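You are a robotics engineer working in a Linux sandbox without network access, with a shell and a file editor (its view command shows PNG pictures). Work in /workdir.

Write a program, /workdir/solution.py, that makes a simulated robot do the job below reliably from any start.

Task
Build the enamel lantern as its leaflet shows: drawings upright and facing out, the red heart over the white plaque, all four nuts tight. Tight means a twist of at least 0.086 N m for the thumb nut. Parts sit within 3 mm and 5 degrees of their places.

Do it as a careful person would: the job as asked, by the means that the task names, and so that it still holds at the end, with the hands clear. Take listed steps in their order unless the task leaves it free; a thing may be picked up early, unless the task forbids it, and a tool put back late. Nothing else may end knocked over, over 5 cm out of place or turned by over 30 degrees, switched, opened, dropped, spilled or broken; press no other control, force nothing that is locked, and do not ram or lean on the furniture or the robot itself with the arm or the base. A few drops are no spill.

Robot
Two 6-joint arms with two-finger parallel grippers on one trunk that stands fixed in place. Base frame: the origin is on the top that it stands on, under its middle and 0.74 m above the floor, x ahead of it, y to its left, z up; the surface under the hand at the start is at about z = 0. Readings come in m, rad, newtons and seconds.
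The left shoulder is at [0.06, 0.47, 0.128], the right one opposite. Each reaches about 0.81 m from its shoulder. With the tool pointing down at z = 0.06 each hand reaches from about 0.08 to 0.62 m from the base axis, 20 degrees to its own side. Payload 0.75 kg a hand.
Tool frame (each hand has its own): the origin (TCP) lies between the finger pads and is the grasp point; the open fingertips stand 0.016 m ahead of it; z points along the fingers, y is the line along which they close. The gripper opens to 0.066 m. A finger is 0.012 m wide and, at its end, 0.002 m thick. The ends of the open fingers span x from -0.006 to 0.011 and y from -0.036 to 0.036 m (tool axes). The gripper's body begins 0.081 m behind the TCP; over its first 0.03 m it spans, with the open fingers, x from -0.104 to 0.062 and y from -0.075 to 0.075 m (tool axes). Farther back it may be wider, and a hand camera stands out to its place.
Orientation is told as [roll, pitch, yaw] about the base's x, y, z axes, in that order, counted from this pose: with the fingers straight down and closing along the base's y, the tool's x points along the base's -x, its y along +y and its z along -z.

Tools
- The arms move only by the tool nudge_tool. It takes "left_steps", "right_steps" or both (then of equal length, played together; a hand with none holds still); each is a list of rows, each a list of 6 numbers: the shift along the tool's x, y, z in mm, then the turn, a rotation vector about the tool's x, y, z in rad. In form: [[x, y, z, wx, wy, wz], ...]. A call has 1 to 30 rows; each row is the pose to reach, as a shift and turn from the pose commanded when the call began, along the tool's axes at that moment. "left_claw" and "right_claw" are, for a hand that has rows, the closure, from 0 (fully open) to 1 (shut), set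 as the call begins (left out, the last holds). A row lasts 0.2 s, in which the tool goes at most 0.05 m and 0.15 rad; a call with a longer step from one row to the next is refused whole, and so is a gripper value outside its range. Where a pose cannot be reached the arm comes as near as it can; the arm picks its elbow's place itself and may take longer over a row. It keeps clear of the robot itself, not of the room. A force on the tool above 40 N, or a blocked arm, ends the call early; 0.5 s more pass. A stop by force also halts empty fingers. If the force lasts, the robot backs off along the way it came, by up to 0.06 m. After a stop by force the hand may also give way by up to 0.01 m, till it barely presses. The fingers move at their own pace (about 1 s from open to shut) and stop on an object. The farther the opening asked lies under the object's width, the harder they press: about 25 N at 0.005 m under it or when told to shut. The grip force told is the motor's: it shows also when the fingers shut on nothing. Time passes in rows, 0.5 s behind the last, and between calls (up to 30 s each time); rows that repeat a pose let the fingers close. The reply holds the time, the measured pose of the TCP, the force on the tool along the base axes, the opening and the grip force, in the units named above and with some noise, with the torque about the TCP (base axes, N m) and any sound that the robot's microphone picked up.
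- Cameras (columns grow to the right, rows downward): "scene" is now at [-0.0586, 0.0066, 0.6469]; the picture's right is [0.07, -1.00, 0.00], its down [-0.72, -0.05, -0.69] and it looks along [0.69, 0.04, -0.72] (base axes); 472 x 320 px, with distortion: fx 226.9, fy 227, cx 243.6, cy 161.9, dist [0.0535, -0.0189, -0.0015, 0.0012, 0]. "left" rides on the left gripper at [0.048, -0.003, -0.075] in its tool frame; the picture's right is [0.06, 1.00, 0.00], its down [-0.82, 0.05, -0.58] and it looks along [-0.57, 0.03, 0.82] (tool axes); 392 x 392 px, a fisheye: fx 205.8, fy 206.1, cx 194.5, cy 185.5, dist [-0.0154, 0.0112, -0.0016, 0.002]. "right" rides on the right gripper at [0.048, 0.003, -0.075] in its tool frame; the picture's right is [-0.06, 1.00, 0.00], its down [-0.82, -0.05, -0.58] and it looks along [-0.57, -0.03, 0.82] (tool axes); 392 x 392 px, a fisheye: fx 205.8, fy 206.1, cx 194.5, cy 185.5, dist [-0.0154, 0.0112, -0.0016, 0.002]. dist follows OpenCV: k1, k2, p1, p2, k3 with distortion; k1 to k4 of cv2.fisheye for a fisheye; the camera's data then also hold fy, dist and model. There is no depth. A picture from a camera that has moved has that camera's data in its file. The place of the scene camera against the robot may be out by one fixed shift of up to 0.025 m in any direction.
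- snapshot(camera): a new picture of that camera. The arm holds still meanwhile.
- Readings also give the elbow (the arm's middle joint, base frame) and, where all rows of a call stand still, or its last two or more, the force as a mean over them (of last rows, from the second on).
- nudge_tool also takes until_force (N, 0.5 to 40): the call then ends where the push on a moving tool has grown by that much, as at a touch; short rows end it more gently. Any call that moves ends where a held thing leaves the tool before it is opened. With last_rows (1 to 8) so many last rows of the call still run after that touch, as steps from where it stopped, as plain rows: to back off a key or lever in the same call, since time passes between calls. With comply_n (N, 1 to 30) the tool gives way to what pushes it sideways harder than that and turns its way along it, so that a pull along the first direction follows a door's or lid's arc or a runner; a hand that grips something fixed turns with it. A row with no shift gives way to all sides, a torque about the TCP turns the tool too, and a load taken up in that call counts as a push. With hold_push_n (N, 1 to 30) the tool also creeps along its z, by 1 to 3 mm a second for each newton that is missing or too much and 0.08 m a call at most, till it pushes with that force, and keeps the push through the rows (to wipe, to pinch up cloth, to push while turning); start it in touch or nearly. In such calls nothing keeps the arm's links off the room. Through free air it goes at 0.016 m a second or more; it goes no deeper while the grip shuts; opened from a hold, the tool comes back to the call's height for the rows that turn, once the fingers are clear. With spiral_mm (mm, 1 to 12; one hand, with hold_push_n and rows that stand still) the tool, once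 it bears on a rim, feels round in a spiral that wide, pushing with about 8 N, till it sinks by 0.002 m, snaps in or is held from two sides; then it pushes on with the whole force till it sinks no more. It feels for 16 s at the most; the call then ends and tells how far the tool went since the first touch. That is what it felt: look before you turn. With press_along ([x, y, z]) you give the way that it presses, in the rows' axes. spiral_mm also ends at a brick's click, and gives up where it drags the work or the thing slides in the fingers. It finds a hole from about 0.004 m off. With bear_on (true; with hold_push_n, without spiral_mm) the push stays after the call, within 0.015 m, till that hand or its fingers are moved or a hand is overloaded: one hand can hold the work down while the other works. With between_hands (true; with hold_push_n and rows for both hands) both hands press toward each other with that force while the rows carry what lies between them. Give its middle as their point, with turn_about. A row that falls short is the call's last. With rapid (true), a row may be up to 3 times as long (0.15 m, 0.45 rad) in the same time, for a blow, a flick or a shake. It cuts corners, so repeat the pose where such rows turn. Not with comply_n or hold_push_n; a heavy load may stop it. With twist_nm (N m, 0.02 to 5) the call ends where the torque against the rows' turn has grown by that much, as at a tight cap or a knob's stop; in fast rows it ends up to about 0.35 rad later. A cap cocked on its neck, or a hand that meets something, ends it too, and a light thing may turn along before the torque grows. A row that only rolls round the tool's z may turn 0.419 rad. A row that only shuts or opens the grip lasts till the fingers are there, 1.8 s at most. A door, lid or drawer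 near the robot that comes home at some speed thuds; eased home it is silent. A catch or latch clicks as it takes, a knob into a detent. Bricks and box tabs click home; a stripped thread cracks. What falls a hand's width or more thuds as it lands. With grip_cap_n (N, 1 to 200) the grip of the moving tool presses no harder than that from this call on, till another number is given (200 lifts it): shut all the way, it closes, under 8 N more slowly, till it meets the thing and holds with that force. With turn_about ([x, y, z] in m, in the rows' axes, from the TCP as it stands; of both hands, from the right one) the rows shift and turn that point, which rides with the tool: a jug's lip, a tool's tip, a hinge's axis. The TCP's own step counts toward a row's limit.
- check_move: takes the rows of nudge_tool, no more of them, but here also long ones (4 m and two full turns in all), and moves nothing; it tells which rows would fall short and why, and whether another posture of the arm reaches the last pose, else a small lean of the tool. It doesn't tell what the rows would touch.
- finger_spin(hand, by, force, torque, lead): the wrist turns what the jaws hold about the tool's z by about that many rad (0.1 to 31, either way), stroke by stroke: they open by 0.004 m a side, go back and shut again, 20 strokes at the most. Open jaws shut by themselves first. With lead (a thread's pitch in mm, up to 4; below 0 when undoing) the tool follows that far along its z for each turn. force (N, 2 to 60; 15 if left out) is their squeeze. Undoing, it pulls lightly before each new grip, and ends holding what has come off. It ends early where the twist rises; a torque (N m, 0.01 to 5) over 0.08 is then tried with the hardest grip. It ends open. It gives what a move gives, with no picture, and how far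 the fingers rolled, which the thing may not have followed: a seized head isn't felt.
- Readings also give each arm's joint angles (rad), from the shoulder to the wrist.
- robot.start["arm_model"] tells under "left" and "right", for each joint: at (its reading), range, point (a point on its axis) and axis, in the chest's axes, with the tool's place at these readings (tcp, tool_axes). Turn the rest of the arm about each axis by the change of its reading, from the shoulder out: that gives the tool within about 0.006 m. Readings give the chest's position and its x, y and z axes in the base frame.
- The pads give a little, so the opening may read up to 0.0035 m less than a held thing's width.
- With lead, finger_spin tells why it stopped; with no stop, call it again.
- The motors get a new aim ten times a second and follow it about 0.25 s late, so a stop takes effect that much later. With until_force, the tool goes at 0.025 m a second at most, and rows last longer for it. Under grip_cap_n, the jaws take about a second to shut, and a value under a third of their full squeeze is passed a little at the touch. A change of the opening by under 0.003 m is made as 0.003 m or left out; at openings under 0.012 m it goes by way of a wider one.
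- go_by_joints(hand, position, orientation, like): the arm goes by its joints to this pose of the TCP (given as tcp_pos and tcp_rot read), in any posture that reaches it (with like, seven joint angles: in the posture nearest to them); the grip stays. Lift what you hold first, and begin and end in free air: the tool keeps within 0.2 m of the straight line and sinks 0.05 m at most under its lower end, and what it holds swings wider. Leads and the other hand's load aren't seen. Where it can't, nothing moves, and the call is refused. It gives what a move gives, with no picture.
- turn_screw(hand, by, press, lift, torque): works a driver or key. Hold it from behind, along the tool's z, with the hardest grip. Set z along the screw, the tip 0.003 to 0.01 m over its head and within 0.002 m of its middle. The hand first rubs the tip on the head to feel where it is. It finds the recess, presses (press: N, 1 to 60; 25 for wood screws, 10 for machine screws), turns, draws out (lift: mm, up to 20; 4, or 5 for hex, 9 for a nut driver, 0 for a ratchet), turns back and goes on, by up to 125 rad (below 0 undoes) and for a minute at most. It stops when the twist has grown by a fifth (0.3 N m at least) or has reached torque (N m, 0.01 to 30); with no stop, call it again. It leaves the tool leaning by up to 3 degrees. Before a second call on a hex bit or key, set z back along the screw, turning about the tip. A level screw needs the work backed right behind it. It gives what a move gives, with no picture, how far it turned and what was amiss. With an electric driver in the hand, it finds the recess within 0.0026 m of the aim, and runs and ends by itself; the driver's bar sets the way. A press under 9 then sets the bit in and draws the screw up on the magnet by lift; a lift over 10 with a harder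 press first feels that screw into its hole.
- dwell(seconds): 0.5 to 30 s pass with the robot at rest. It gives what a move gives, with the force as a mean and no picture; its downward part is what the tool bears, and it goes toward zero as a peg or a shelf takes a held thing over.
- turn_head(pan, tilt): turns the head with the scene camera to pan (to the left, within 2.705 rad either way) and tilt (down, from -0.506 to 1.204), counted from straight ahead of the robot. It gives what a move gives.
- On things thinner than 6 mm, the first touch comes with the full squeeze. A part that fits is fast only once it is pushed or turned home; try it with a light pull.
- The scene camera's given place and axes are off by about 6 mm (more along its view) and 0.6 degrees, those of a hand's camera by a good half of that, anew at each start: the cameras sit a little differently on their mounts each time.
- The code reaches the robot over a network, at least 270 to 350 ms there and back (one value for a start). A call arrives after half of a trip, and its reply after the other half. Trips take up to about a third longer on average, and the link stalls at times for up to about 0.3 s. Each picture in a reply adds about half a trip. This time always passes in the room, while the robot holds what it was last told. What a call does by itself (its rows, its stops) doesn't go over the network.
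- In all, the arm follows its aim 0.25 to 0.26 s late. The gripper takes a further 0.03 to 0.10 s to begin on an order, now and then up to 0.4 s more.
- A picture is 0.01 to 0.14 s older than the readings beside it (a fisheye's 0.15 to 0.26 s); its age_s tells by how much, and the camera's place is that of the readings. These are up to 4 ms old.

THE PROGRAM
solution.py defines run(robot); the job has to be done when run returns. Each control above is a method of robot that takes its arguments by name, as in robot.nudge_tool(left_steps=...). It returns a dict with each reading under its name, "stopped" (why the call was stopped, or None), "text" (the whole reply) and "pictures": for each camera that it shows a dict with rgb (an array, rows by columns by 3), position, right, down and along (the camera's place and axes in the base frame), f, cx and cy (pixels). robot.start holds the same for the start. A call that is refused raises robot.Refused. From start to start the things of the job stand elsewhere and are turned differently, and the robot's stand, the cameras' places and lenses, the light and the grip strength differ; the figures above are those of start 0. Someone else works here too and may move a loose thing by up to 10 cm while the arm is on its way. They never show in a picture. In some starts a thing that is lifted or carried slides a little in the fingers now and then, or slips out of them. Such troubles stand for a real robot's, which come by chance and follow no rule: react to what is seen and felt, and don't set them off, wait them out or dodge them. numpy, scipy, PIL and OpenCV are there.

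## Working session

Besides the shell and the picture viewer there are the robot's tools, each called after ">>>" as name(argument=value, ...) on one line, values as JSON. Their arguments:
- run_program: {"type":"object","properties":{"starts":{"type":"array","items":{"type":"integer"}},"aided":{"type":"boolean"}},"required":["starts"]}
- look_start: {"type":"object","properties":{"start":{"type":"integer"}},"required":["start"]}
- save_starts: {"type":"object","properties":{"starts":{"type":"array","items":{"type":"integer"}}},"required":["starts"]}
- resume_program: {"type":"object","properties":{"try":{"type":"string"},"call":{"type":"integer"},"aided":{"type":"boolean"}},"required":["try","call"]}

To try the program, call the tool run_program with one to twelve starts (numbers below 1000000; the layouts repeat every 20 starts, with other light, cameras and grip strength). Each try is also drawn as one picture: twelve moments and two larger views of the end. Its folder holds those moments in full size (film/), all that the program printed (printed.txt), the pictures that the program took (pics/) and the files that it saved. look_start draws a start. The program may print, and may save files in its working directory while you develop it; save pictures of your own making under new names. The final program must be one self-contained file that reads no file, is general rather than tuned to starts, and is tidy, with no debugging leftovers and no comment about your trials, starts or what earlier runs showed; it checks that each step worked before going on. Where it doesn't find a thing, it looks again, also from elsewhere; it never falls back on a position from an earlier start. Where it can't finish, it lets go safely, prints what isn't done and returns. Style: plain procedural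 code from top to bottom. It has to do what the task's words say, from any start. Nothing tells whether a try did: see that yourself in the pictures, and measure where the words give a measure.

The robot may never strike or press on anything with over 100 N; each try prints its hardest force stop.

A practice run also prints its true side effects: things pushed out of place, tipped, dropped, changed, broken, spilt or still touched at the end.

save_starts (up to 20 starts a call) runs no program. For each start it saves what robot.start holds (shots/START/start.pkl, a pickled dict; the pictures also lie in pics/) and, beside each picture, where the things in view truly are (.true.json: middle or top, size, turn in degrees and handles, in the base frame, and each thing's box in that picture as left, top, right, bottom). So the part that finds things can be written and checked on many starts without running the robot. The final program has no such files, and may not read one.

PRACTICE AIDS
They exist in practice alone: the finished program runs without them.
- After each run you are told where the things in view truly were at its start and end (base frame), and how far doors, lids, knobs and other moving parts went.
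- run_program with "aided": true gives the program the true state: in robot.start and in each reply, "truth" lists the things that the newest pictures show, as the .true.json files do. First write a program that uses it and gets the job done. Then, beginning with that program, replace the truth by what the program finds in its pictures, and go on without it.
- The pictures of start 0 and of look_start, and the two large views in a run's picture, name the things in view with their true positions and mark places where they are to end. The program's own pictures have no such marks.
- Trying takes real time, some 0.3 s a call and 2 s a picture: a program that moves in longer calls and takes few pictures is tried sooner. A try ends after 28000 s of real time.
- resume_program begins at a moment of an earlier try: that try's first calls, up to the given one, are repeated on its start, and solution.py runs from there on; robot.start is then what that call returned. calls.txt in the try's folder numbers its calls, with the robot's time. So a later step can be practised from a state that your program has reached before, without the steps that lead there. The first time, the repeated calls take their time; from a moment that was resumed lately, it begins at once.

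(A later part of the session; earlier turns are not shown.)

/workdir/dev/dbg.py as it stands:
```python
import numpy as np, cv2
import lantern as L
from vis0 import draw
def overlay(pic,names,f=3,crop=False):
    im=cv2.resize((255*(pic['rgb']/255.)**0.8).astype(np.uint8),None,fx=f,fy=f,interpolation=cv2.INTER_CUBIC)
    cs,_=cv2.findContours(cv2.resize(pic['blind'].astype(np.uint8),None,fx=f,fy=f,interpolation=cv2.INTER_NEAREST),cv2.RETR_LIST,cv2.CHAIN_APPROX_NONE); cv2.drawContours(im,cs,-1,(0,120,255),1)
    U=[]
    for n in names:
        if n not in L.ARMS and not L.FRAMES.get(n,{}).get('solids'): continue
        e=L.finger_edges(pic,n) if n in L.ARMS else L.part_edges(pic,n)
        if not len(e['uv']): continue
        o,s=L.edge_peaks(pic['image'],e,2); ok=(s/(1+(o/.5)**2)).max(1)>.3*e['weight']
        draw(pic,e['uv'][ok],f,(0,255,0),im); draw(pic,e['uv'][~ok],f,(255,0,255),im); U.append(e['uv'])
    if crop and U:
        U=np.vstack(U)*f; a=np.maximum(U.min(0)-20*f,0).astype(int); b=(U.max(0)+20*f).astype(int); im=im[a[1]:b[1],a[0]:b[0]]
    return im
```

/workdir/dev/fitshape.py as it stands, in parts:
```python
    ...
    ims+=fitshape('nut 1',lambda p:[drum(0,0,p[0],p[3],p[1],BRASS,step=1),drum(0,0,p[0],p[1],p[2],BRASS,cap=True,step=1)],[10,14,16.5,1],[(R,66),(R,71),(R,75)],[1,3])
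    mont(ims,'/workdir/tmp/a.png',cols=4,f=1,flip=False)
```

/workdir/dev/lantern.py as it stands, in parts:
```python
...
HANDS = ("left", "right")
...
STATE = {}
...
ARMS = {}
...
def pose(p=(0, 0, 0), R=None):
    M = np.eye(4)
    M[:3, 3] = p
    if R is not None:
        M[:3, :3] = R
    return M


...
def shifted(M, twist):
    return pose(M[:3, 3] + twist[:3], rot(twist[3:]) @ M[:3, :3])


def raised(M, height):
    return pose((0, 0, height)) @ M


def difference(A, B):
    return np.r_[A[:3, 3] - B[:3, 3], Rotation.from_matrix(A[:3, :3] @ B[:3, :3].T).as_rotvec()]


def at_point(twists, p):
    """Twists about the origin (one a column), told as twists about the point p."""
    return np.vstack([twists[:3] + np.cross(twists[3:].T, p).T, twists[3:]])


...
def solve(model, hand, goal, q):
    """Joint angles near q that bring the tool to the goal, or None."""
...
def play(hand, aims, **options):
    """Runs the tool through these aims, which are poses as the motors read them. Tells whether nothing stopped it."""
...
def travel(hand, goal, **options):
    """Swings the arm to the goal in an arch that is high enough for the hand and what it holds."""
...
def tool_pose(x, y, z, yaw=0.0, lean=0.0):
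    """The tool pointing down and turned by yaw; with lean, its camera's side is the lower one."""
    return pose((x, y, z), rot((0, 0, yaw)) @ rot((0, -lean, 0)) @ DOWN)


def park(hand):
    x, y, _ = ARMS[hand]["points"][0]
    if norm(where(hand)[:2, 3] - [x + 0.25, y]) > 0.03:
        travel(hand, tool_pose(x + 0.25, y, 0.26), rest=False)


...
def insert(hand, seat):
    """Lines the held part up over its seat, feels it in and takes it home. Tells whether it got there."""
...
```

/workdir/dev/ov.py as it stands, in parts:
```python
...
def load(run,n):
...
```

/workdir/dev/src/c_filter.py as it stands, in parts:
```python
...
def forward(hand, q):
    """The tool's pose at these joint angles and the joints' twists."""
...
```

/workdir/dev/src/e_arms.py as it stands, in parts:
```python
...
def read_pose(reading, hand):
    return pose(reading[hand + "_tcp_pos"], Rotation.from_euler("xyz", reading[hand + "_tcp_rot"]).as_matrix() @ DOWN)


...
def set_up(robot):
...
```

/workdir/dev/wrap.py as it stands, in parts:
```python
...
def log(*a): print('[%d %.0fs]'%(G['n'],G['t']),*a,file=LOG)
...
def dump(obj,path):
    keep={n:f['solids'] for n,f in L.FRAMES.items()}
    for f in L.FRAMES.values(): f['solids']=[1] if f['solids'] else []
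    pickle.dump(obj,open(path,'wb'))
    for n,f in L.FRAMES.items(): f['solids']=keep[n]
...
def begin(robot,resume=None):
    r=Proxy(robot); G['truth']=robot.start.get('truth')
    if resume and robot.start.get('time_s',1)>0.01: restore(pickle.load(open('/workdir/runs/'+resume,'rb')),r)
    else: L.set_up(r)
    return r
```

>>> run_program(starts=[9], aided=true)

```text
start 9: the program ran to its end; ended at 628 s after 308 calls; force stops 0; side effects: none; picture: runs/011_start9/film.png
truly, at the start (base frame, m): lantern base middle [0.18, 0.01, 0.057], turned -90.0 degrees; candle cup middle [0.218, 0.141, 0.011], turned -151.0 degrees; tea light middle [0.205, 0.215, 0.015], turned 90.0 degrees; grooved post middle [0.29, 0.125, 0.058], turned -90.0 degrees; grooved post middle [0.29, 0.185, 0.058], turned -90.0 degrees; grooved post middle [0.29, 0.245, 0.058], turned -90.0 degrees; grooved post middle [0.29, 0.305, 0.058], turned -90.0 degrees; red heart panel middle [0.299, -0.23, 0.045], turned -90.0 degrees; yellow star panel middle [0.233, -0.13, 0.045], turned -90.0 degrees; green leaf panel middle [0.233, -0.23, 0.045], turned -90.0 degrees; blue flower panel middle [0.299, -0.13, 0.045], turned -90.0 degrees; top frame middle [0.13, -0.175, 0.019], turned -90.0 degrees; copper dome middle [0.304, 0.395, 0.018], turned 147.0 degrees; thumb nut middle [0.115, 0.125, 0.014], turned 90.0 degrees; thumb nut middle [0.115, 0.185, 0.014], turned 90.0 degrees; thumb nut middle [0.115, 0.245, 0.014], turned 90.0 degrees
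truly, at the end (base frame, m): lantern base middle [0.18, 0.01, 0.057], turned -90.0 degrees; candle cup middle [0.218, 0.141, 0.011], turned -151.0 degrees; tea light middle [0.205, 0.215, 0.015], turned 90.0 degrees; grooved post middle [0.29, 0.125, 0.058], turned -90.0 degrees; grooved post middle [0.29, 0.185, 0.058], turned -90.0 degrees; grooved post middle [0.29, 0.245, 0.058], turned -90.0 degrees; grooved post middle [0.29, 0.305, 0.058], turned -90.0 degrees; red heart panel middle [0.299, -0.23, 0.045], turned -90.0 degrees; yellow star panel middle [0.233, -0.13, 0.045], turned -90.0 degrees; green leaf panel middle [0.233, -0.23, 0.045], turned -90.0 degrees; blue flower panel middle [0.299, -0.13, 0.045], turned -90.0 degrees; top frame middle [0.13, -0.175, 0.019], turned -90.0 degrees; copper dome middle [0.304, 0.395, 0.018], turned 147.0 degrees; thumb nut middle [0.115, 0.125, 0.014], turned 90.0 degrees; thumb nut middle [0.115, 0.185, 0.014], turned 90.0 degrees; thumb nut middle [0.115, 0.245, 0.014], turned 90.0 degrees
```

```bash
cd /workdir; cat > dev/fric4.py <<'E'
import pickle,numpy as np,sys
import matplotlib; matplotlib.use('Agg'); import matplotlib.pyplot as plt
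np.set_printoptions(precision=1,suppress=True,linewidth=200)
D=pickle.load(open(sys.argv[1],'rb')); fig,ax=plt.subplots(2,6,figsize=(18,8))
for i,h in enumerate(('left','right')):
    X=[d for d in D if d[0]==h]; n=[k for k,d in enumerate(X) if d[1]=='dith2'][0]
    A=np.array([d[2][-1] for d in X]); Q=np.array([d[3] for d in X]); c=A[0]; q0=Q[0]; tag=np.array([d[1] for d in X])
    for j in range(6):
        ax[i,j].plot((A[:n,j]-c[j])*1e3,(Q[:n,j]-q0[j])*1e3,'.-k',lw=.5); ax[i,j].grid()
        for t,m in (('dith2','r+'),('dith1','bx')): ax[i,j].plot((A[tag==t,j]-c[j])*1e3,(Q[tag==t,j]-q0[j])*1e3,m)
    for t in('dith2','dith1'): E=(Q-A)[tag==t]*1e3; print(h,t,E.mean(0),E.std(0))
    k=np.flatnonzero(tag=='step')[::2]
    for kk in k[:8]: print(np.sign(A[kk]-A[kk+1]).astype(int),(Q[kk]-A[kk+1])*1e3-E.mean(0),(Q[kk+1]-Q[kk])*1e3,(Q[kk+2]-Q[kk+1])*1e3)
plt.tight_layout(); plt.savefig('tmp/a.png',dpi=85)
E
python dev/fric4.py runs/011_start9/D.pkl
```

```text
Traceback (most recent call last):
  File "/workdir/dev/fric4.py", line 2, in <module>
    import matplotlib; matplotlib.use('Agg'); import matplotlib.pyplot as plt
    ^^^^^^^^^^^^^^^^^
ModuleNotFoundError: No module named 'matplotlib'
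```

```bash
cd /workdir; cat > dev/plot.py <<'E'
import numpy as np,cv2
def panel(series,size=(280,280),title=''):
    im=np.full((size[1],size[0],3),255,np.uint8); P=np.vstack([np.c_[x,y] for x,y,*_ in series]); lo,hi=P.min(0),P.max(0); hi=np.maximum(hi,lo+1e-9)
    f=lambda x,y:((np.c_[x,y]-lo)/(hi-lo)*[size[0]-20,-(size[1]-40)]+[10,size[1]-10]).astype(np.int32)
    for x,y,c,*o in series:
        p=f(x,y)
        if o: cv2.polylines(im,[p],False,c,1)
        for q in p: cv2.circle(im,tuple(map(int,q)),2,c,-1)
    cv2.putText(im,'%s x %.1f..%.1f y %.1f..%.1f'%(title,lo[0],hi[0],lo[1],hi[1]),(3,14),0,.4,(0,0,0),1); cv2.rectangle(im,(0,0),(size[0]-1,size[1]-1),(0,0,0)); return im
def save(rows,path='/workdir/tmp/a.png'): cv2.imwrite(path,np.vstack([np.hstack(r) for r in rows]))
E
cat > dev/fric4.py <<'E'
import pickle,numpy as np,sys
from plot import *
np.set_printoptions(precision=1,suppress=True,linewidth=200,formatter={'float':lambda x:'%5.1f'%x})
D=pickle.load(open(sys.argv[1],'rb')); rows=[]
for i,h in enumerate(('left','right')):
    X=[d for d in D if d[0]==h]; n=[k for k,d in enumerate(X) if d[1]=='dith2'][0]
    A=np.array([d[2][-1] for d in X]); Q=np.array([d[3] for d in X]); c=A[0]; q0=Q[0]; tag=np.array([d[1] for d in X])
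    a=(A-c)*1e3;q=(Q-q0)*1e3
    rows.append([panel([(a[:n,j],q[:n,j],(0,0,0),1),(a[tag=='dith2',j],q[tag=='dith2',j],(0,0,255)),(a[tag=='dith1',j],q[tag=='dith1',j],(255,0,0))],(260,300)) for j in range(6)])
    for t in('dith2','dith1'): E=(Q-A)[tag==t]*1e3; print(h,t,E.mean(0),E.std(0))
    k=np.flatnonzero(tag=='step')[::2]
    for kk in k[:6]: print(''.join('+-'[int(x<0)] for x in A[kk]-A[kk+1]),(Q[kk]-A[kk+1])*1e3-E.mean(0),(Q[kk+1]-Q[kk])*1e3,(Q[kk+2]-Q[kk+1])*1e3)
save(rows)
E
python dev/fric4.py runs/011_start9/D.pkl
```

```text
left dith2 [  3.9  15.8   6.5 -14.5   6.3   5.3] [  2.5   2.7   3.9   1.9   2.5   2.8]
left dith1 [  4.8  17.6   5.8 -16.8   5.9   8.6] [  2.1   2.6   2.1   2.6   3.5   2.2]
-+--++ [ -1.9   4.9  -1.2  -6.6   5.1   2.5] [  0.3   0.8  -2.0   8.6   1.5  -2.6] [ -0.1  -0.5  -0.0   0.9  -0.0  -2.5]
-+-+-+ [ -6.6   3.4   1.9   3.5  -9.8   6.6] [ -0.6  -0.5   0.9   1.4   1.2  -1.3] [  1.8   0.8  -1.3  -2.0   2.9   2.6]
+-++-+ [  4.8 -10.3  11.3   7.1  -7.1   7.7] [ -0.2  -0.5   1.6  -9.0  -1.3  -0.7] [ -0.2   0.3  -1.1   0.2   0.7  -0.4]
+----- [ 11.0 -20.0  -2.4  -7.7  -2.2  -6.3] [ -5.8   3.6   2.3   7.1  -0.5   1.2] [ -0.4   1.1   0.6   1.1  -0.0  -0.7]
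-----+ [ -3.8 -13.9  -4.2  -4.5  -2.0   3.9] [ -0.5   3.4  -0.1   4.8  -0.1  -2.3] [  0.9   1.5   0.7  -2.1   0.0   2.3]
++-+-- [  3.8  12.4 -12.4   7.1  -0.3  -6.6] [  0.9   0.1  -0.6  -2.7   4.2   1.1] [ -0.2  -0.8   1.8  -1.0  -0.5   0.5]
right dith2 [  2.5  16.1   0.8 -17.1   5.3   3.4] [  2.1   2.0   4.4   0.8   4.2   2.5]
right dith1 [  2.6  17.0  -0.4 -17.0   3.1   2.5] [  1.5   2.4   5.1   0.8   4.4   1.2]
--+--- [ -3.5  -3.3  -1.9  -7.6   1.8  -7.1] [ -1.0   1.0  -3.5   6.5   6.0   4.2] [ -0.4  -0.8   0.7   1.8  -2.0  -0.5]
-++-++ [-12.5   9.7  -3.2  -8.1   8.9   4.0] [  5.2  -1.3   2.2   8.5  -5.9  -1.3] [  0.1  -0.1  -2.2  -0.1   2.2  -1.9]
+-++++ [  3.6  -3.1   4.3   4.5  12.8   2.7] [ -0.6  -1.6   1.6   0.8 -11.1  -0.3] [ -0.2  -0.3   0.2  -0.2  -1.9  -0.1]
+-++-- [  3.8 -16.4   9.7   5.0  -6.3  -2.2] [ -0.9   3.3  -0.7  -5.3   5.0   0.5] [  0.5   0.6  -1.2  -2.0   0.9   0.6]
-+-+++ [ -2.7   6.1  -6.5   3.8   4.3   8.1] [  0.1   0.1  -0.1  -0.1  -0.9  -0.9] [ -0.0  -0.6   1.4   0.1   0.2  -2.0]
+++++- [  5.6   3.4  10.9   5.7   3.5  -0.4] [  0.2   2.2  -3.3  -6.3  -0.3  -1.2] [ -0.6  -1.0  -1.3  -1.2   0.4  -0.5]
```

View /workdir/tmp/a.png

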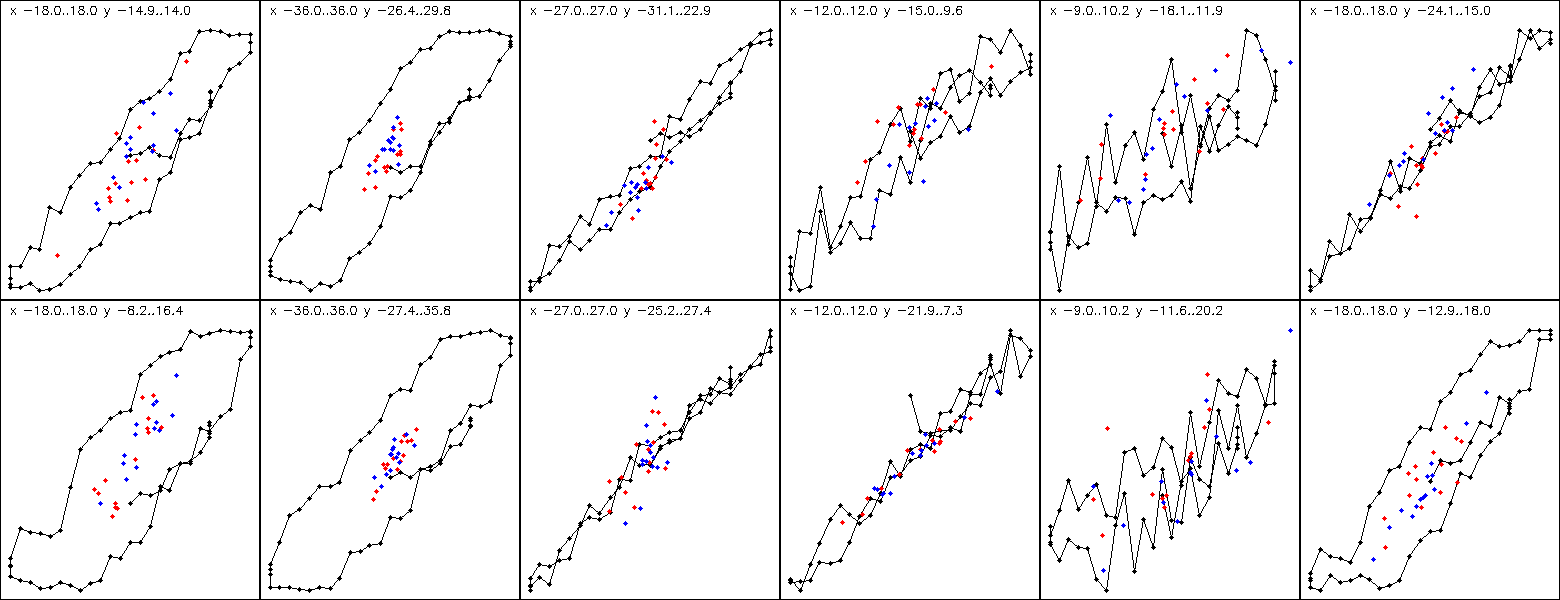

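```bash
cd /workdir; cat > dev/fric5.py <<'E'
import sys; sys.path.insert(0,'/workdir/dev')
import pickle,types; from lantern import *
np.set_printoptions(precision=1,suppress=True,linewidth=200,formatter={'float':lambda x:'%5.1f'%x})
set_up(types.SimpleNamespace(start=pickle.load(open('shots/9/start.pkl','rb'))))
D=pickle.load(open(sys.argv[1],'rb'))
h=sys.argv[2]; X=[d for d in D if d[0]==h]; p=X[0]
for d in X[1:44]:
    print('%-5s %5.1f'%(d[1],d[4]-p[4]),(d[3]-p[3])*1e3,difference(forward(h,d[2][-1])[0],forward(h,p[2][-1])[0])*1e3,difference(forward(h,d[3])[0],forward(h,p[3])[0])*1e3); p=d
E
python dev/fric5.py runs/011_start9/D.pkl right
```

```text
stair   1.0 [  0.9   1.1   3.5  -4.1  -5.2   2.5] [ -1.2  -0.0  -2.2  -4.5   4.1  -0.1] [  0.4  -0.0  -1.6  -1.7  -3.8  -1.0]
stair   1.2 [ -0.2  -1.2   1.5  -0.3   6.8  -0.3] [ -1.2  -0.1  -2.2  -4.5   4.0  -0.1] [ -0.8  -1.5   0.2  -6.1   3.6   0.0]
stair   1.2 [  0.5   1.9   0.5   0.4   1.6   0.4] [ -1.2  -0.1  -2.2  -4.5   4.0  -0.1] [ -0.5  -0.2  -1.1  -3.1   2.5   0.0]
stair   1.2 [  2.0   0.8   4.0  -0.1  -5.7   2.1] [ -1.2  -0.1  -2.1  -4.5   4.0  -0.1] [ -0.7   0.7  -1.6   0.8  -0.6  -0.0]
stair   1.0 [  0.6   1.5   1.2   1.6   2.2   2.3] [ -1.2  -0.1  -2.1  -4.5   4.0  -0.1] [ -0.9  -0.3  -1.1  -3.3   3.9  -2.0]
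stair   1.1 [  0.0   7.3   5.0   1.5  10.6  -0.5] [ -1.2  -0.1  -2.1  -4.6   4.0  -0.1] [ -2.1  -2.7  -5.0 -18.6  13.6   0.0]
stair   1.1 [  3.3   1.7  -1.0  -0.3  -4.6   3.4] [ -1.2  -0.1  -2.1  -4.6   4.0  -0.1] [ -0.7   1.8  -0.6   3.1  -2.5  -0.0]
stair   1.1 [ -0.2   4.3   1.2   3.2   5.3  -0.7] [ -1.2  -0.1  -2.1  -4.6   4.0  -0.1] [ -1.2  -0.9  -2.4  -7.3   8.4  -0.1]
stair   1.1 [  1.3  -0.1   2.4   0.6  -6.3   1.5] [ -1.2  -0.1  -2.1  -4.6   3.9  -0.1] [ -0.3   1.0  -0.7   3.7  -1.7  -0.1]
stair   1.2 [  0.7   1.2   1.4   4.7   2.9   0.2] [ -1.2  -0.1  -2.1  -4.6   3.9  -0.1] [ -1.6  -0.1  -1.0  -2.2   6.9  -0.2]
stair   1.0 [  4.6   8.7   0.7  -5.2   3.5   5.9] [ -1.2  -0.2  -2.1  -4.6   3.9  -0.2] [ -1.6  -0.2  -4.4 -13.7   2.1  -0.6]
stair   1.2 [  1.3   2.5   7.0   2.2   0.3   0.0] [ -1.2  -0.2  -2.1  -4.6   3.9  -0.2] [ -1.9  -1.0  -3.2  -7.2   7.0   0.9]
wait    1.9 [  0.8   2.7  -1.3   0.7   3.6   0.7] [  0.0   0.0   0.0   0.0   0.0   0.0] [ -0.7  -0.1  -0.9  -3.9   3.1   0.0]
wait    2.9 [  0.4   1.3  -2.3   0.0   1.0   0.4] [  0.0   0.0   0.0   0.0   0.0   0.0] [  0.0   0.4   0.0   0.0   0.0  -0.0]
wait    4.9 [  0.1   0.3  -0.8   0.0   0.5   0.1] [  0.0   0.0   0.0   0.0   0.0   0.0] [  0.0   0.1   0.1  -0.0  -0.0  -0.0]
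stair   1.4 [ -0.1   0.5  -0.5   1.4  -5.2  -0.0] [  1.2   0.2   2.1   4.6  -3.9   0.2] [  0.4   1.1  -0.2   5.1  -1.6  -0.2]
stair   1.0 [  0.1   1.3  -2.4   0.2   3.1  -0.0] [  1.2   0.2   2.1   4.6  -3.9   0.2] [ -0.1  -0.0   0.1  -1.6   1.3   0.0]
stair   1.2 [  0.2  -0.5  -2.9  -6.5   1.1  -1.3] [  1.2   0.1   2.1   4.6  -3.9   0.1] [  1.3  -0.2   1.1  -1.4  -6.5   2.5]
stair   1.1 [ -0.3  -0.4  -2.8   3.3  -3.3  -0.5] [  1.2   0.1   2.1   4.6  -3.9   0.1] [  0.3   1.4   0.9   7.2  -0.6  -0.3]
stair   1.0 [ -0.3  -0.6   0.4  -1.0   0.3  -0.2] [  1.2   0.1   2.1   4.6  -4.0   0.1] [  0.2  -0.3   0.2  -0.6  -0.8   0.1]
stair   1.1 [  0.4  -0.1  -2.2  -2.1   1.6   0.6] [  1.2   0.1   2.1   4.6  -4.0   0.1] [  0.3   0.1   0.7  -0.5  -2.2   0.1]
stair   1.3 [ -1.7  -0.8   0.8   0.3  -5.1  -1.5] [  1.2   0.1   2.1   4.6  -4.0   0.1] [  1.1   0.3   0.1   4.5  -2.3  -0.1]
stair   1.1 [ -0.3  -4.3  -1.1  -2.4  -5.4  -1.9] [  1.2   0.1   2.1   4.5  -4.0   0.1] [  1.3   0.9   2.4   8.0  -7.6   2.1]
stair   1.1 [ -0.4  -1.8  -6.8  -0.2   6.6  -0.5] [  1.2   0.1   2.1   4.5  -4.0   0.1] [  0.4   0.2   2.9   1.6  -1.2   0.0]
stair   1.1 [ -0.8  -6.2  -0.7  -3.9  -8.9  -2.1] [  1.2   0.1   2.2   4.5  -4.0   0.1] [  2.1   1.1   3.2  11.3 -11.5   2.1]
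stair   1.1 [ -0.8   0.2  -0.8   0.4   4.6  -1.0] [  1.2   0.1   2.2   4.5  -4.0   0.1] [ -0.1  -0.8   0.2  -3.1   2.5  -0.0]
stair   1.1 [ -3.4  -1.4  -3.7  -0.6   1.1  -3.4] [  1.2   0.0   2.2   4.5  -4.1   0.1] [  1.9  -0.4   1.8   3.1  -2.5   0.0]
stair   1.1 [ -0.2  -6.2  -0.1  -3.1  -3.5   0.3] [  1.1   0.0   2.2   4.5  -4.1   0.1] [  1.0   0.3   3.1   6.6  -7.8   0.1]
stair   1.1 [ -0.6  -2.8   1.6   1.7  -1.1  -1.8] [  1.1   0.0   2.2   4.5  -4.1   0.1] [ -0.1  -0.1   0.9   2.8   0.3   0.9]
stair   1.1 [ -1.1  -1.9  -6.2  -3.6   3.3  -2.9] [  1.1   0.0   2.2   4.5  -4.1   0.1] [  1.5   0.0   2.8   2.1  -5.5   2.1]
stair   1.2 [ -0.7  -2.5  -1.9  -2.5  -0.5  -0.4] [  1.1   0.0   2.2   4.4  -4.1   0.1] [  1.0   0.0   1.8   2.7  -4.7   0.0]
stair   1.0 [ -1.1  -7.9  -3.3  -0.9  -8.0  -2.7] [  1.1  -0.0   2.2   4.4  -4.1   0.1] [  1.9   1.6   4.9  15.6 -11.0   2.0]
stair   1.1 [ -3.6  -0.9   1.5   1.1   0.2  -1.7] [  1.1  -0.0   2.2   4.4  -4.1   0.1] [  1.1  -1.2   0.0  -0.2   1.4  -2.0]
stair   1.1 [ -4.0  -0.1  -3.9   1.0   3.7  -4.3] [  1.1  -0.0   2.2   4.4  -4.2   0.1] [  1.6  -0.9   1.2   0.6   0.8   0.0]
stair   1.1 [ -0.6  -2.9  -2.8  -1.6  -1.3  -2.4] [  1.1  -0.0   2.2   4.4  -4.2   0.1] [  1.0   0.4   2.3   4.9  -5.1   2.0]
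stair   1.1 [  0.2  -2.8  -2.3  -2.6  -1.7   0.6] [  1.1  -0.1   2.2   4.4  -4.2   0.1] [  0.8   0.5   2.1   4.3  -5.9  -0.0]
stair   1.1 [  0.2  -1.3  -7.0  -2.4   3.6   0.3] [  1.1  -0.1   2.2   4.4  -4.2   0.1] [  0.8   0.5   2.8   2.7  -4.7  -0.0]
stair   1.2 [  0.4  -6.5   1.5  -2.8  -3.7   0.8] [  1.1  -0.1   2.2   4.4  -4.2   0.1] [  0.5   0.1   2.9   5.9  -7.1  -0.0]
stair   1.2 [ -2.9  -5.5  -1.7   1.2  -3.1  -2.9] [  1.1  -0.1   2.2   4.3  -4.2   0.1] [  1.5   0.1   3.3   9.1  -4.6   0.1]
wait    1.9 [ -0.7  -1.2   0.1  -0.2  -0.9  -0.7] [  0.0   0.0   0.0   0.0   0.0   0.0] [  0.4  -0.1   0.6   1.6  -1.2   0.0]
wait    3.0 [ -0.1  -1.1  -0.8   0.0   1.9  -0.1] [  0.0   0.0   0.0   0.0   0.0   0.0] [ -0.1  -0.2   0.8   0.0   0.0  -0.0]
wait    4.8 [ -1.0  -3.1   2.3  -0.2  -2.2  -0.9] [  0.0   0.0   0.0   0.0   0.0   0.0] [  0.4  -0.4   0.9   2.4  -1.8   0.0]
stair   1.1 [ -0.4   0.0   3.0   0.1  -2.0  -0.3] [ -1.1   0.1  -2.2  -4.3   4.2  -0.1] [ -0.0  -0.3  -0.9  -0.8   0.6   0.0]
```

```bash
cd /workdir; cat > dev/fric6.py <<'E'
import sys; sys.path.insert(0,'/workdir/dev')
import pickle,types; from lantern import *
np.set_printoptions(precision=1,suppress=True,linewidth=200,formatter={'float':lambda x:'%6.1f'%x})
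set_up(types.SimpleNamespace(start=pickle.load(open('shots/1/start.pkl','rb'))))
L=pickle.load(open('runs/006_start1/log.pkl','rb')); h='left'; E=[]
for i,(tag,cmd,r) in enumerate(L):
    q=np.array(r[h+'_joint angles'])[JOINTS]; d=difference(read_pose(r,h),forward(h,q)[0])*1e3; E.append(d)
    if i<26: print('%-7s'%tag,q*1e3,np.array(r[h+'_tcp_pos'])*1e3,np.array(r[h+'_tcp_rot'])*1e3,d)
print(np.mean(E,0),np.std(E,0)); print(r[h+'_joint angles'],r[h+'_tcp_pos'],r[h+'_tcp_rot'])
E
python dev/fric6.py
```

```text
go      [1025.0  218.0 1220.0   -7.0 1712.0 1016.0] [ 279.0  113.1  247.8] [  12.0   -2.0   -5.0] [   0.2    0.1    0.0    1.2    0.2    1.8]
go      [1025.0  222.0 1410.0   -7.0 1515.0 1019.0] [ 281.1  109.7  189.9] [   7.0   -5.0   -5.0] [   0.4   -0.1    0.7   -1.3   -1.2    0.1]
still1  [1025.0  222.0 1410.0   -7.0 1515.0 1019.0] [ 281.1  109.8  189.7] [   9.0   -5.0   -5.0] [   0.4    0.0    0.5    0.7   -1.2    0.1]
still1  [1025.0  222.0 1410.0   -7.0 1515.0 1019.0] [ 281.0  109.8  189.6] [   9.0   -5.0   -5.0] [   0.3    0.0    0.4    0.7   -1.2    0.1]
still1  [1025.0  222.0 1412.0   -9.0 1515.0 1019.0] [ 281.0  109.9  189.5] [   9.0   -5.0   -5.0] [   0.1   -0.5    0.9   -2.0   -0.5    0.3]
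still1  [1025.0  222.0 1412.0   -9.0 1515.0 1019.0] [ 280.8  110.2  189.3] [   9.0   -5.0   -5.0] [  -0.1   -0.2    0.7   -2.0   -0.5    0.3]
still1  [1025.0  222.0 1412.0   -9.0 1513.0 1019.0] [ 280.8  110.2  189.2] [   9.0   -5.0   -5.0] [  -0.3    0.2    0.6   -0.3    0.5    0.3]
still1  [1025.0  222.0 1412.0   -9.0 1513.0 1019.0] [ 280.7  110.3  189.1] [   9.0   -4.0   -5.0] [  -0.4    0.3    0.5   -0.3    1.5    0.3]
still1  [1025.0  222.0 1414.0   -9.0 1513.0 1019.0] [ 280.7  110.3  189.0] [  11.0   -4.0   -5.0] [  -0.1   -0.1    1.0   -0.0    0.5    0.3]
still1  [1025.0  222.0 1414.0   -9.0 1513.0 1019.0] [ 280.7  110.4  188.9] [  11.0   -4.0   -5.0] [  -0.1   -0.0    0.9   -0.0    0.5    0.3]
still1  [1025.0  222.0 1414.0   -9.0 1513.0 1019.0] [ 280.6  110.4  188.8] [  11.0   -4.0   -5.0] [  -0.2   -0.0    0.8   -0.0    0.5    0.3]
still1  [1025.0  222.0 1414.0   -9.0 1513.0 1019.0] [ 280.6  110.3  188.5] [  11.0   -4.0   -5.0] [  -0.2   -0.1    0.5   -0.0    0.5    0.3]
still1  [1025.0  222.0 1414.0   -9.0 1513.0 1019.0] [ 280.6  110.4  188.4] [  11.0   -4.0   -5.0] [  -0.2   -0.0    0.4   -0.0    0.5    0.3]
still1  [1025.0  222.0 1414.0   -9.0 1513.0 1019.0] [ 280.5  110.4  188.4] [  11.0   -4.0   -5.0] [  -0.3   -0.0    0.4   -0.0    0.5    0.3]
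dwell   [1025.0  222.0 1415.0   -9.0 1513.0 1019.0] [ 280.5  110.4  188.3] [  11.0   -4.0   -5.0] [  -0.2   -0.2    0.6   -0.9   -0.0    0.3]
dwell   [1025.0  222.0 1415.0   -9.0 1513.0 1019.0] [ 280.5  110.5  188.2] [  11.0   -4.0   -5.0] [  -0.2   -0.1    0.5   -0.9   -0.0    0.3]
dwell   [1025.0  222.0 1415.0   -9.0 1513.0 1019.0] [ 280.4  110.5  188.1] [  12.0   -4.0   -5.0] [  -0.3   -0.1    0.4    0.1   -0.1    0.3]
dwell   [1025.0  222.0 1415.0   -9.0 1513.0 1021.0] [ 280.4  110.5  188.1] [  12.0   -4.0   -5.0] [  -0.3   -0.1    0.4    0.1   -0.0   -1.7]
dwell   [1025.0  222.0 1415.0   -9.0 1513.0 1021.0] [ 280.4  110.6  188.0] [  12.0   -4.0   -5.0] [  -0.3    0.0    0.3    0.1   -0.0   -1.7]
dwell   [1025.0  222.0 1415.0   -9.0 1513.0 1021.0] [ 280.2  110.5  188.1] [  12.0   -4.0   -5.0] [  -0.5   -0.1    0.4    0.1   -0.0   -1.7]
dwell   [1025.0  222.0 1415.0   -9.0 1513.0 1021.0] [ 280.2  110.5  188.1] [  12.0   -4.0   -4.0] [  -0.5   -0.1    0.4    0.1   -0.0   -0.7]
dwell   [1025.0  222.0 1415.0   -9.0 1513.0 1021.0] [ 280.1  110.5  188.0] [  12.0   -4.0   -4.0] [  -0.6   -0.1    0.3    0.1   -0.0   -0.7]
still8  [1025.0  222.0 1417.0   -9.0 1513.0 1021.0] [ 280.1  110.6  188.0] [  12.0   -4.0   -4.0] [  -0.4   -0.4    0.9   -1.6   -1.1   -0.7]
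still8  [1025.0  222.0 1417.0   -9.0 1513.0 1021.0] [ 280.1  110.6  187.9] [  12.0   -4.0   -4.0] [  -0.4   -0.4    0.8   -1.6   -1.1   -0.7]
still8  [1025.0  222.0 1417.0   -9.0 1513.0 1021.0] [ 280.1  110.6  187.9] [  12.0   -4.0   -4.0] [  -0.4   -0.4    0.8   -1.6   -1.1   -0.7]
still8  [1025.0  222.0 1417.0   -9.0 1513.0 1021.0] [ 280.0  110.6  187.8] [  12.0   -4.0   -4.0] [  -0.5   -0.4    0.7   -1.6   -1.1   -0.7]
[  -0.2   -0.1    0.5   -0.3   -0.4   -0.4] [   0.2    0.2    0.3    1.0    0.8    0.8]
[1.026, 0.225, 0.0, 1.422, -0.01, 1.506, 1.026] [0.2806, 0.1104, 0.1851] [0.014, -0.005, 0.0]
```

```bash
cd /workdir; cat > solution.py <<'E'
import sys; sys.path.insert(0,'/workdir/dev')
from wrap import *
from lantern import *
def run(robot):
    r=begin(robot); D=[]; rng=np.random.default_rng(1)
    try:
        for h in HANDS: L.park(h)
        for h,goal in (('left',tool_pose(.2,0,.19,-.9,.45)),):
            L.travel(h,goal); a=ARMS[h]; c=a['q']+a['lag'][:,0]; C=forward(h,c)[0]
            def go(tag,aims):
                L.play(h,[M if M.ndim==2 else forward(h,M)[0] for M in aims]); D.append((h,tag,a['aim'].copy(),a['q'].copy(),{k:v for k,v in STATE['reading'].items() if k not in('truth','pictures')}))
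            d=np.array([.004,.003,-.004,.01,-.01,0])
            for i in range(5): go('A',[C]); go('B',[shifted(C,d)])
            for i in range(4): go('A4',[shifted(C,d*k) for k in(.75,.5,.25,0,0,0)]); go('B4',[shifted(C,d*k) for k in(.25,.5,.75,1,1,1)])
            go('z',[C])
            for i in range(30): go('z',[raised(C,-.0004*i)])
            go('p',[C])
            for i in range(24): go('p',[c+np.eye(6)[4]*.001*i])
            go('r',[C])
            for i in range(24): go('r',[c+np.eye(6)[3]*.001*i])
            go('y',[C])
            for i in range(24): go('y',[pose((0,.0003*i,0))@C])
            L.park(h)
    except Exception: log(traceback.format_exc())
    pickle.dump(D,open('D.pkl','wb'))
E
cat > dev/fric7.py <<'E'
import sys; sys.path.insert(0,'/workdir/dev')
import pickle,types; from lantern import *
np.set_printoptions(precision=1,suppress=True,linewidth=200,formatter={'float':lambda x:'%5.1f'%x})
set_up(types.SimpleNamespace(start=pickle.load(open('shots/9/start.pkl','rb'))))
D=pickle.load(open(sys.argv[1],'rb')); h='left'; q0=D[0][3]
for i,(h,tag,M,q,r) in enumerate(D):
    if tag not in sys.argv[2].split(','): continue
    T,J=forward(h,q); tau=at_point(J,T[:3,3]).T@np.r_[r[h+'_wrist_force'],r[h+'_ft_torque']]
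    print('%-3s'%tag,(solve(forward,h,M,q)-solve(forward,h,D[0][2],q))*1e3,(q-q0)*1e3,(difference(T,M)-difference(forward(h,q0)[0],D[0][2]))[:3]*1e3,(tau*100).round().astype(int))
E
```

```text
(no output)
```

>>> run_program(starts=[9], aided=true)

```text
start 9: the program ran to its end; ended at 161 s after 129 calls; force stops 0; side effects: none; picture: runs/012_start9/film.png
truly, at the start (base frame, m): lantern base middle [0.18, 0.01, 0.057], turned -90.0 degrees; candle cup middle [0.218, 0.141, 0.011], turned -151.0 degrees; tea light middle [0.205, 0.215, 0.015], turned 90.0 degrees; grooved post middle [0.29, 0.125, 0.058], turned -90.0 degrees; grooved post middle [0.29, 0.185, 0.058], turned -90.0 degrees; grooved post middle [0.29, 0.245, 0.058], turned -90.0 degrees; grooved post middle [0.29, 0.305, 0.058], turned -90.0 degrees; red heart panel middle [0.299, -0.23, 0.045], turned -90.0 degrees; yellow star panel middle [0.233, -0.13, 0.045], turned -90.0 degrees; green leaf panel middle [0.233, -0.23, 0.045], turned -90.0 degrees; blue flower panel middle [0.299, -0.13, 0.045], turned -90.0 degrees; top frame middle [0.13, -0.175, 0.019], turned -90.0 degrees; copper dome middle [0.304, 0.395, 0.018], turned 147.0 degrees; thumb nut middle [0.115, 0.125, 0.014], turned 90.0 degrees; thumb nut middle [0.115, 0.185, 0.014], turned 90.0 degrees; thumb nut middle [0.115, 0.245, 0.014], turned 90.0 degrees
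truly, at the end (base frame, m): lantern base middle [0.18, 0.01, 0.057], turned -90.0 degrees; candle cup middle [0.218, 0.141, 0.011], turned -151.0 degrees; tea light middle [0.205, 0.215, 0.015], turned 90.0 degrees; grooved post middle [0.29, 0.125, 0.058], turned -90.0 degrees; grooved post middle [0.29, 0.185, 0.058], turned -90.0 degrees; grooved post middle [0.29, 0.245, 0.058], turned -90.0 degrees; grooved post middle [0.29, 0.305, 0.058], turned -90.0 degrees; red heart panel middle [0.299, -0.23, 0.045], turned -90.0 degrees; yellow star panel middle [0.233, -0.13, 0.045], turned -90.0 degrees; green leaf panel middle [0.233, -0.23, 0.045], turned -90.0 degrees; blue flower panel middle [0.299, -0.13, 0.045], turned -90.0 degrees; top frame middle [0.13, -0.175, 0.019], turned -90.0 degrees; copper dome middle [0.304, 0.395, 0.018], turned 147.0 degrees; thumb nut middle [0.115, 0.125, 0.014], turned 90.0 degrees; thumb nut middle [0.115, 0.185, 0.014], turned 90.0 degrees; thumb nut middle [0.115, 0.245, 0.014], turned 90.0 degrees
```

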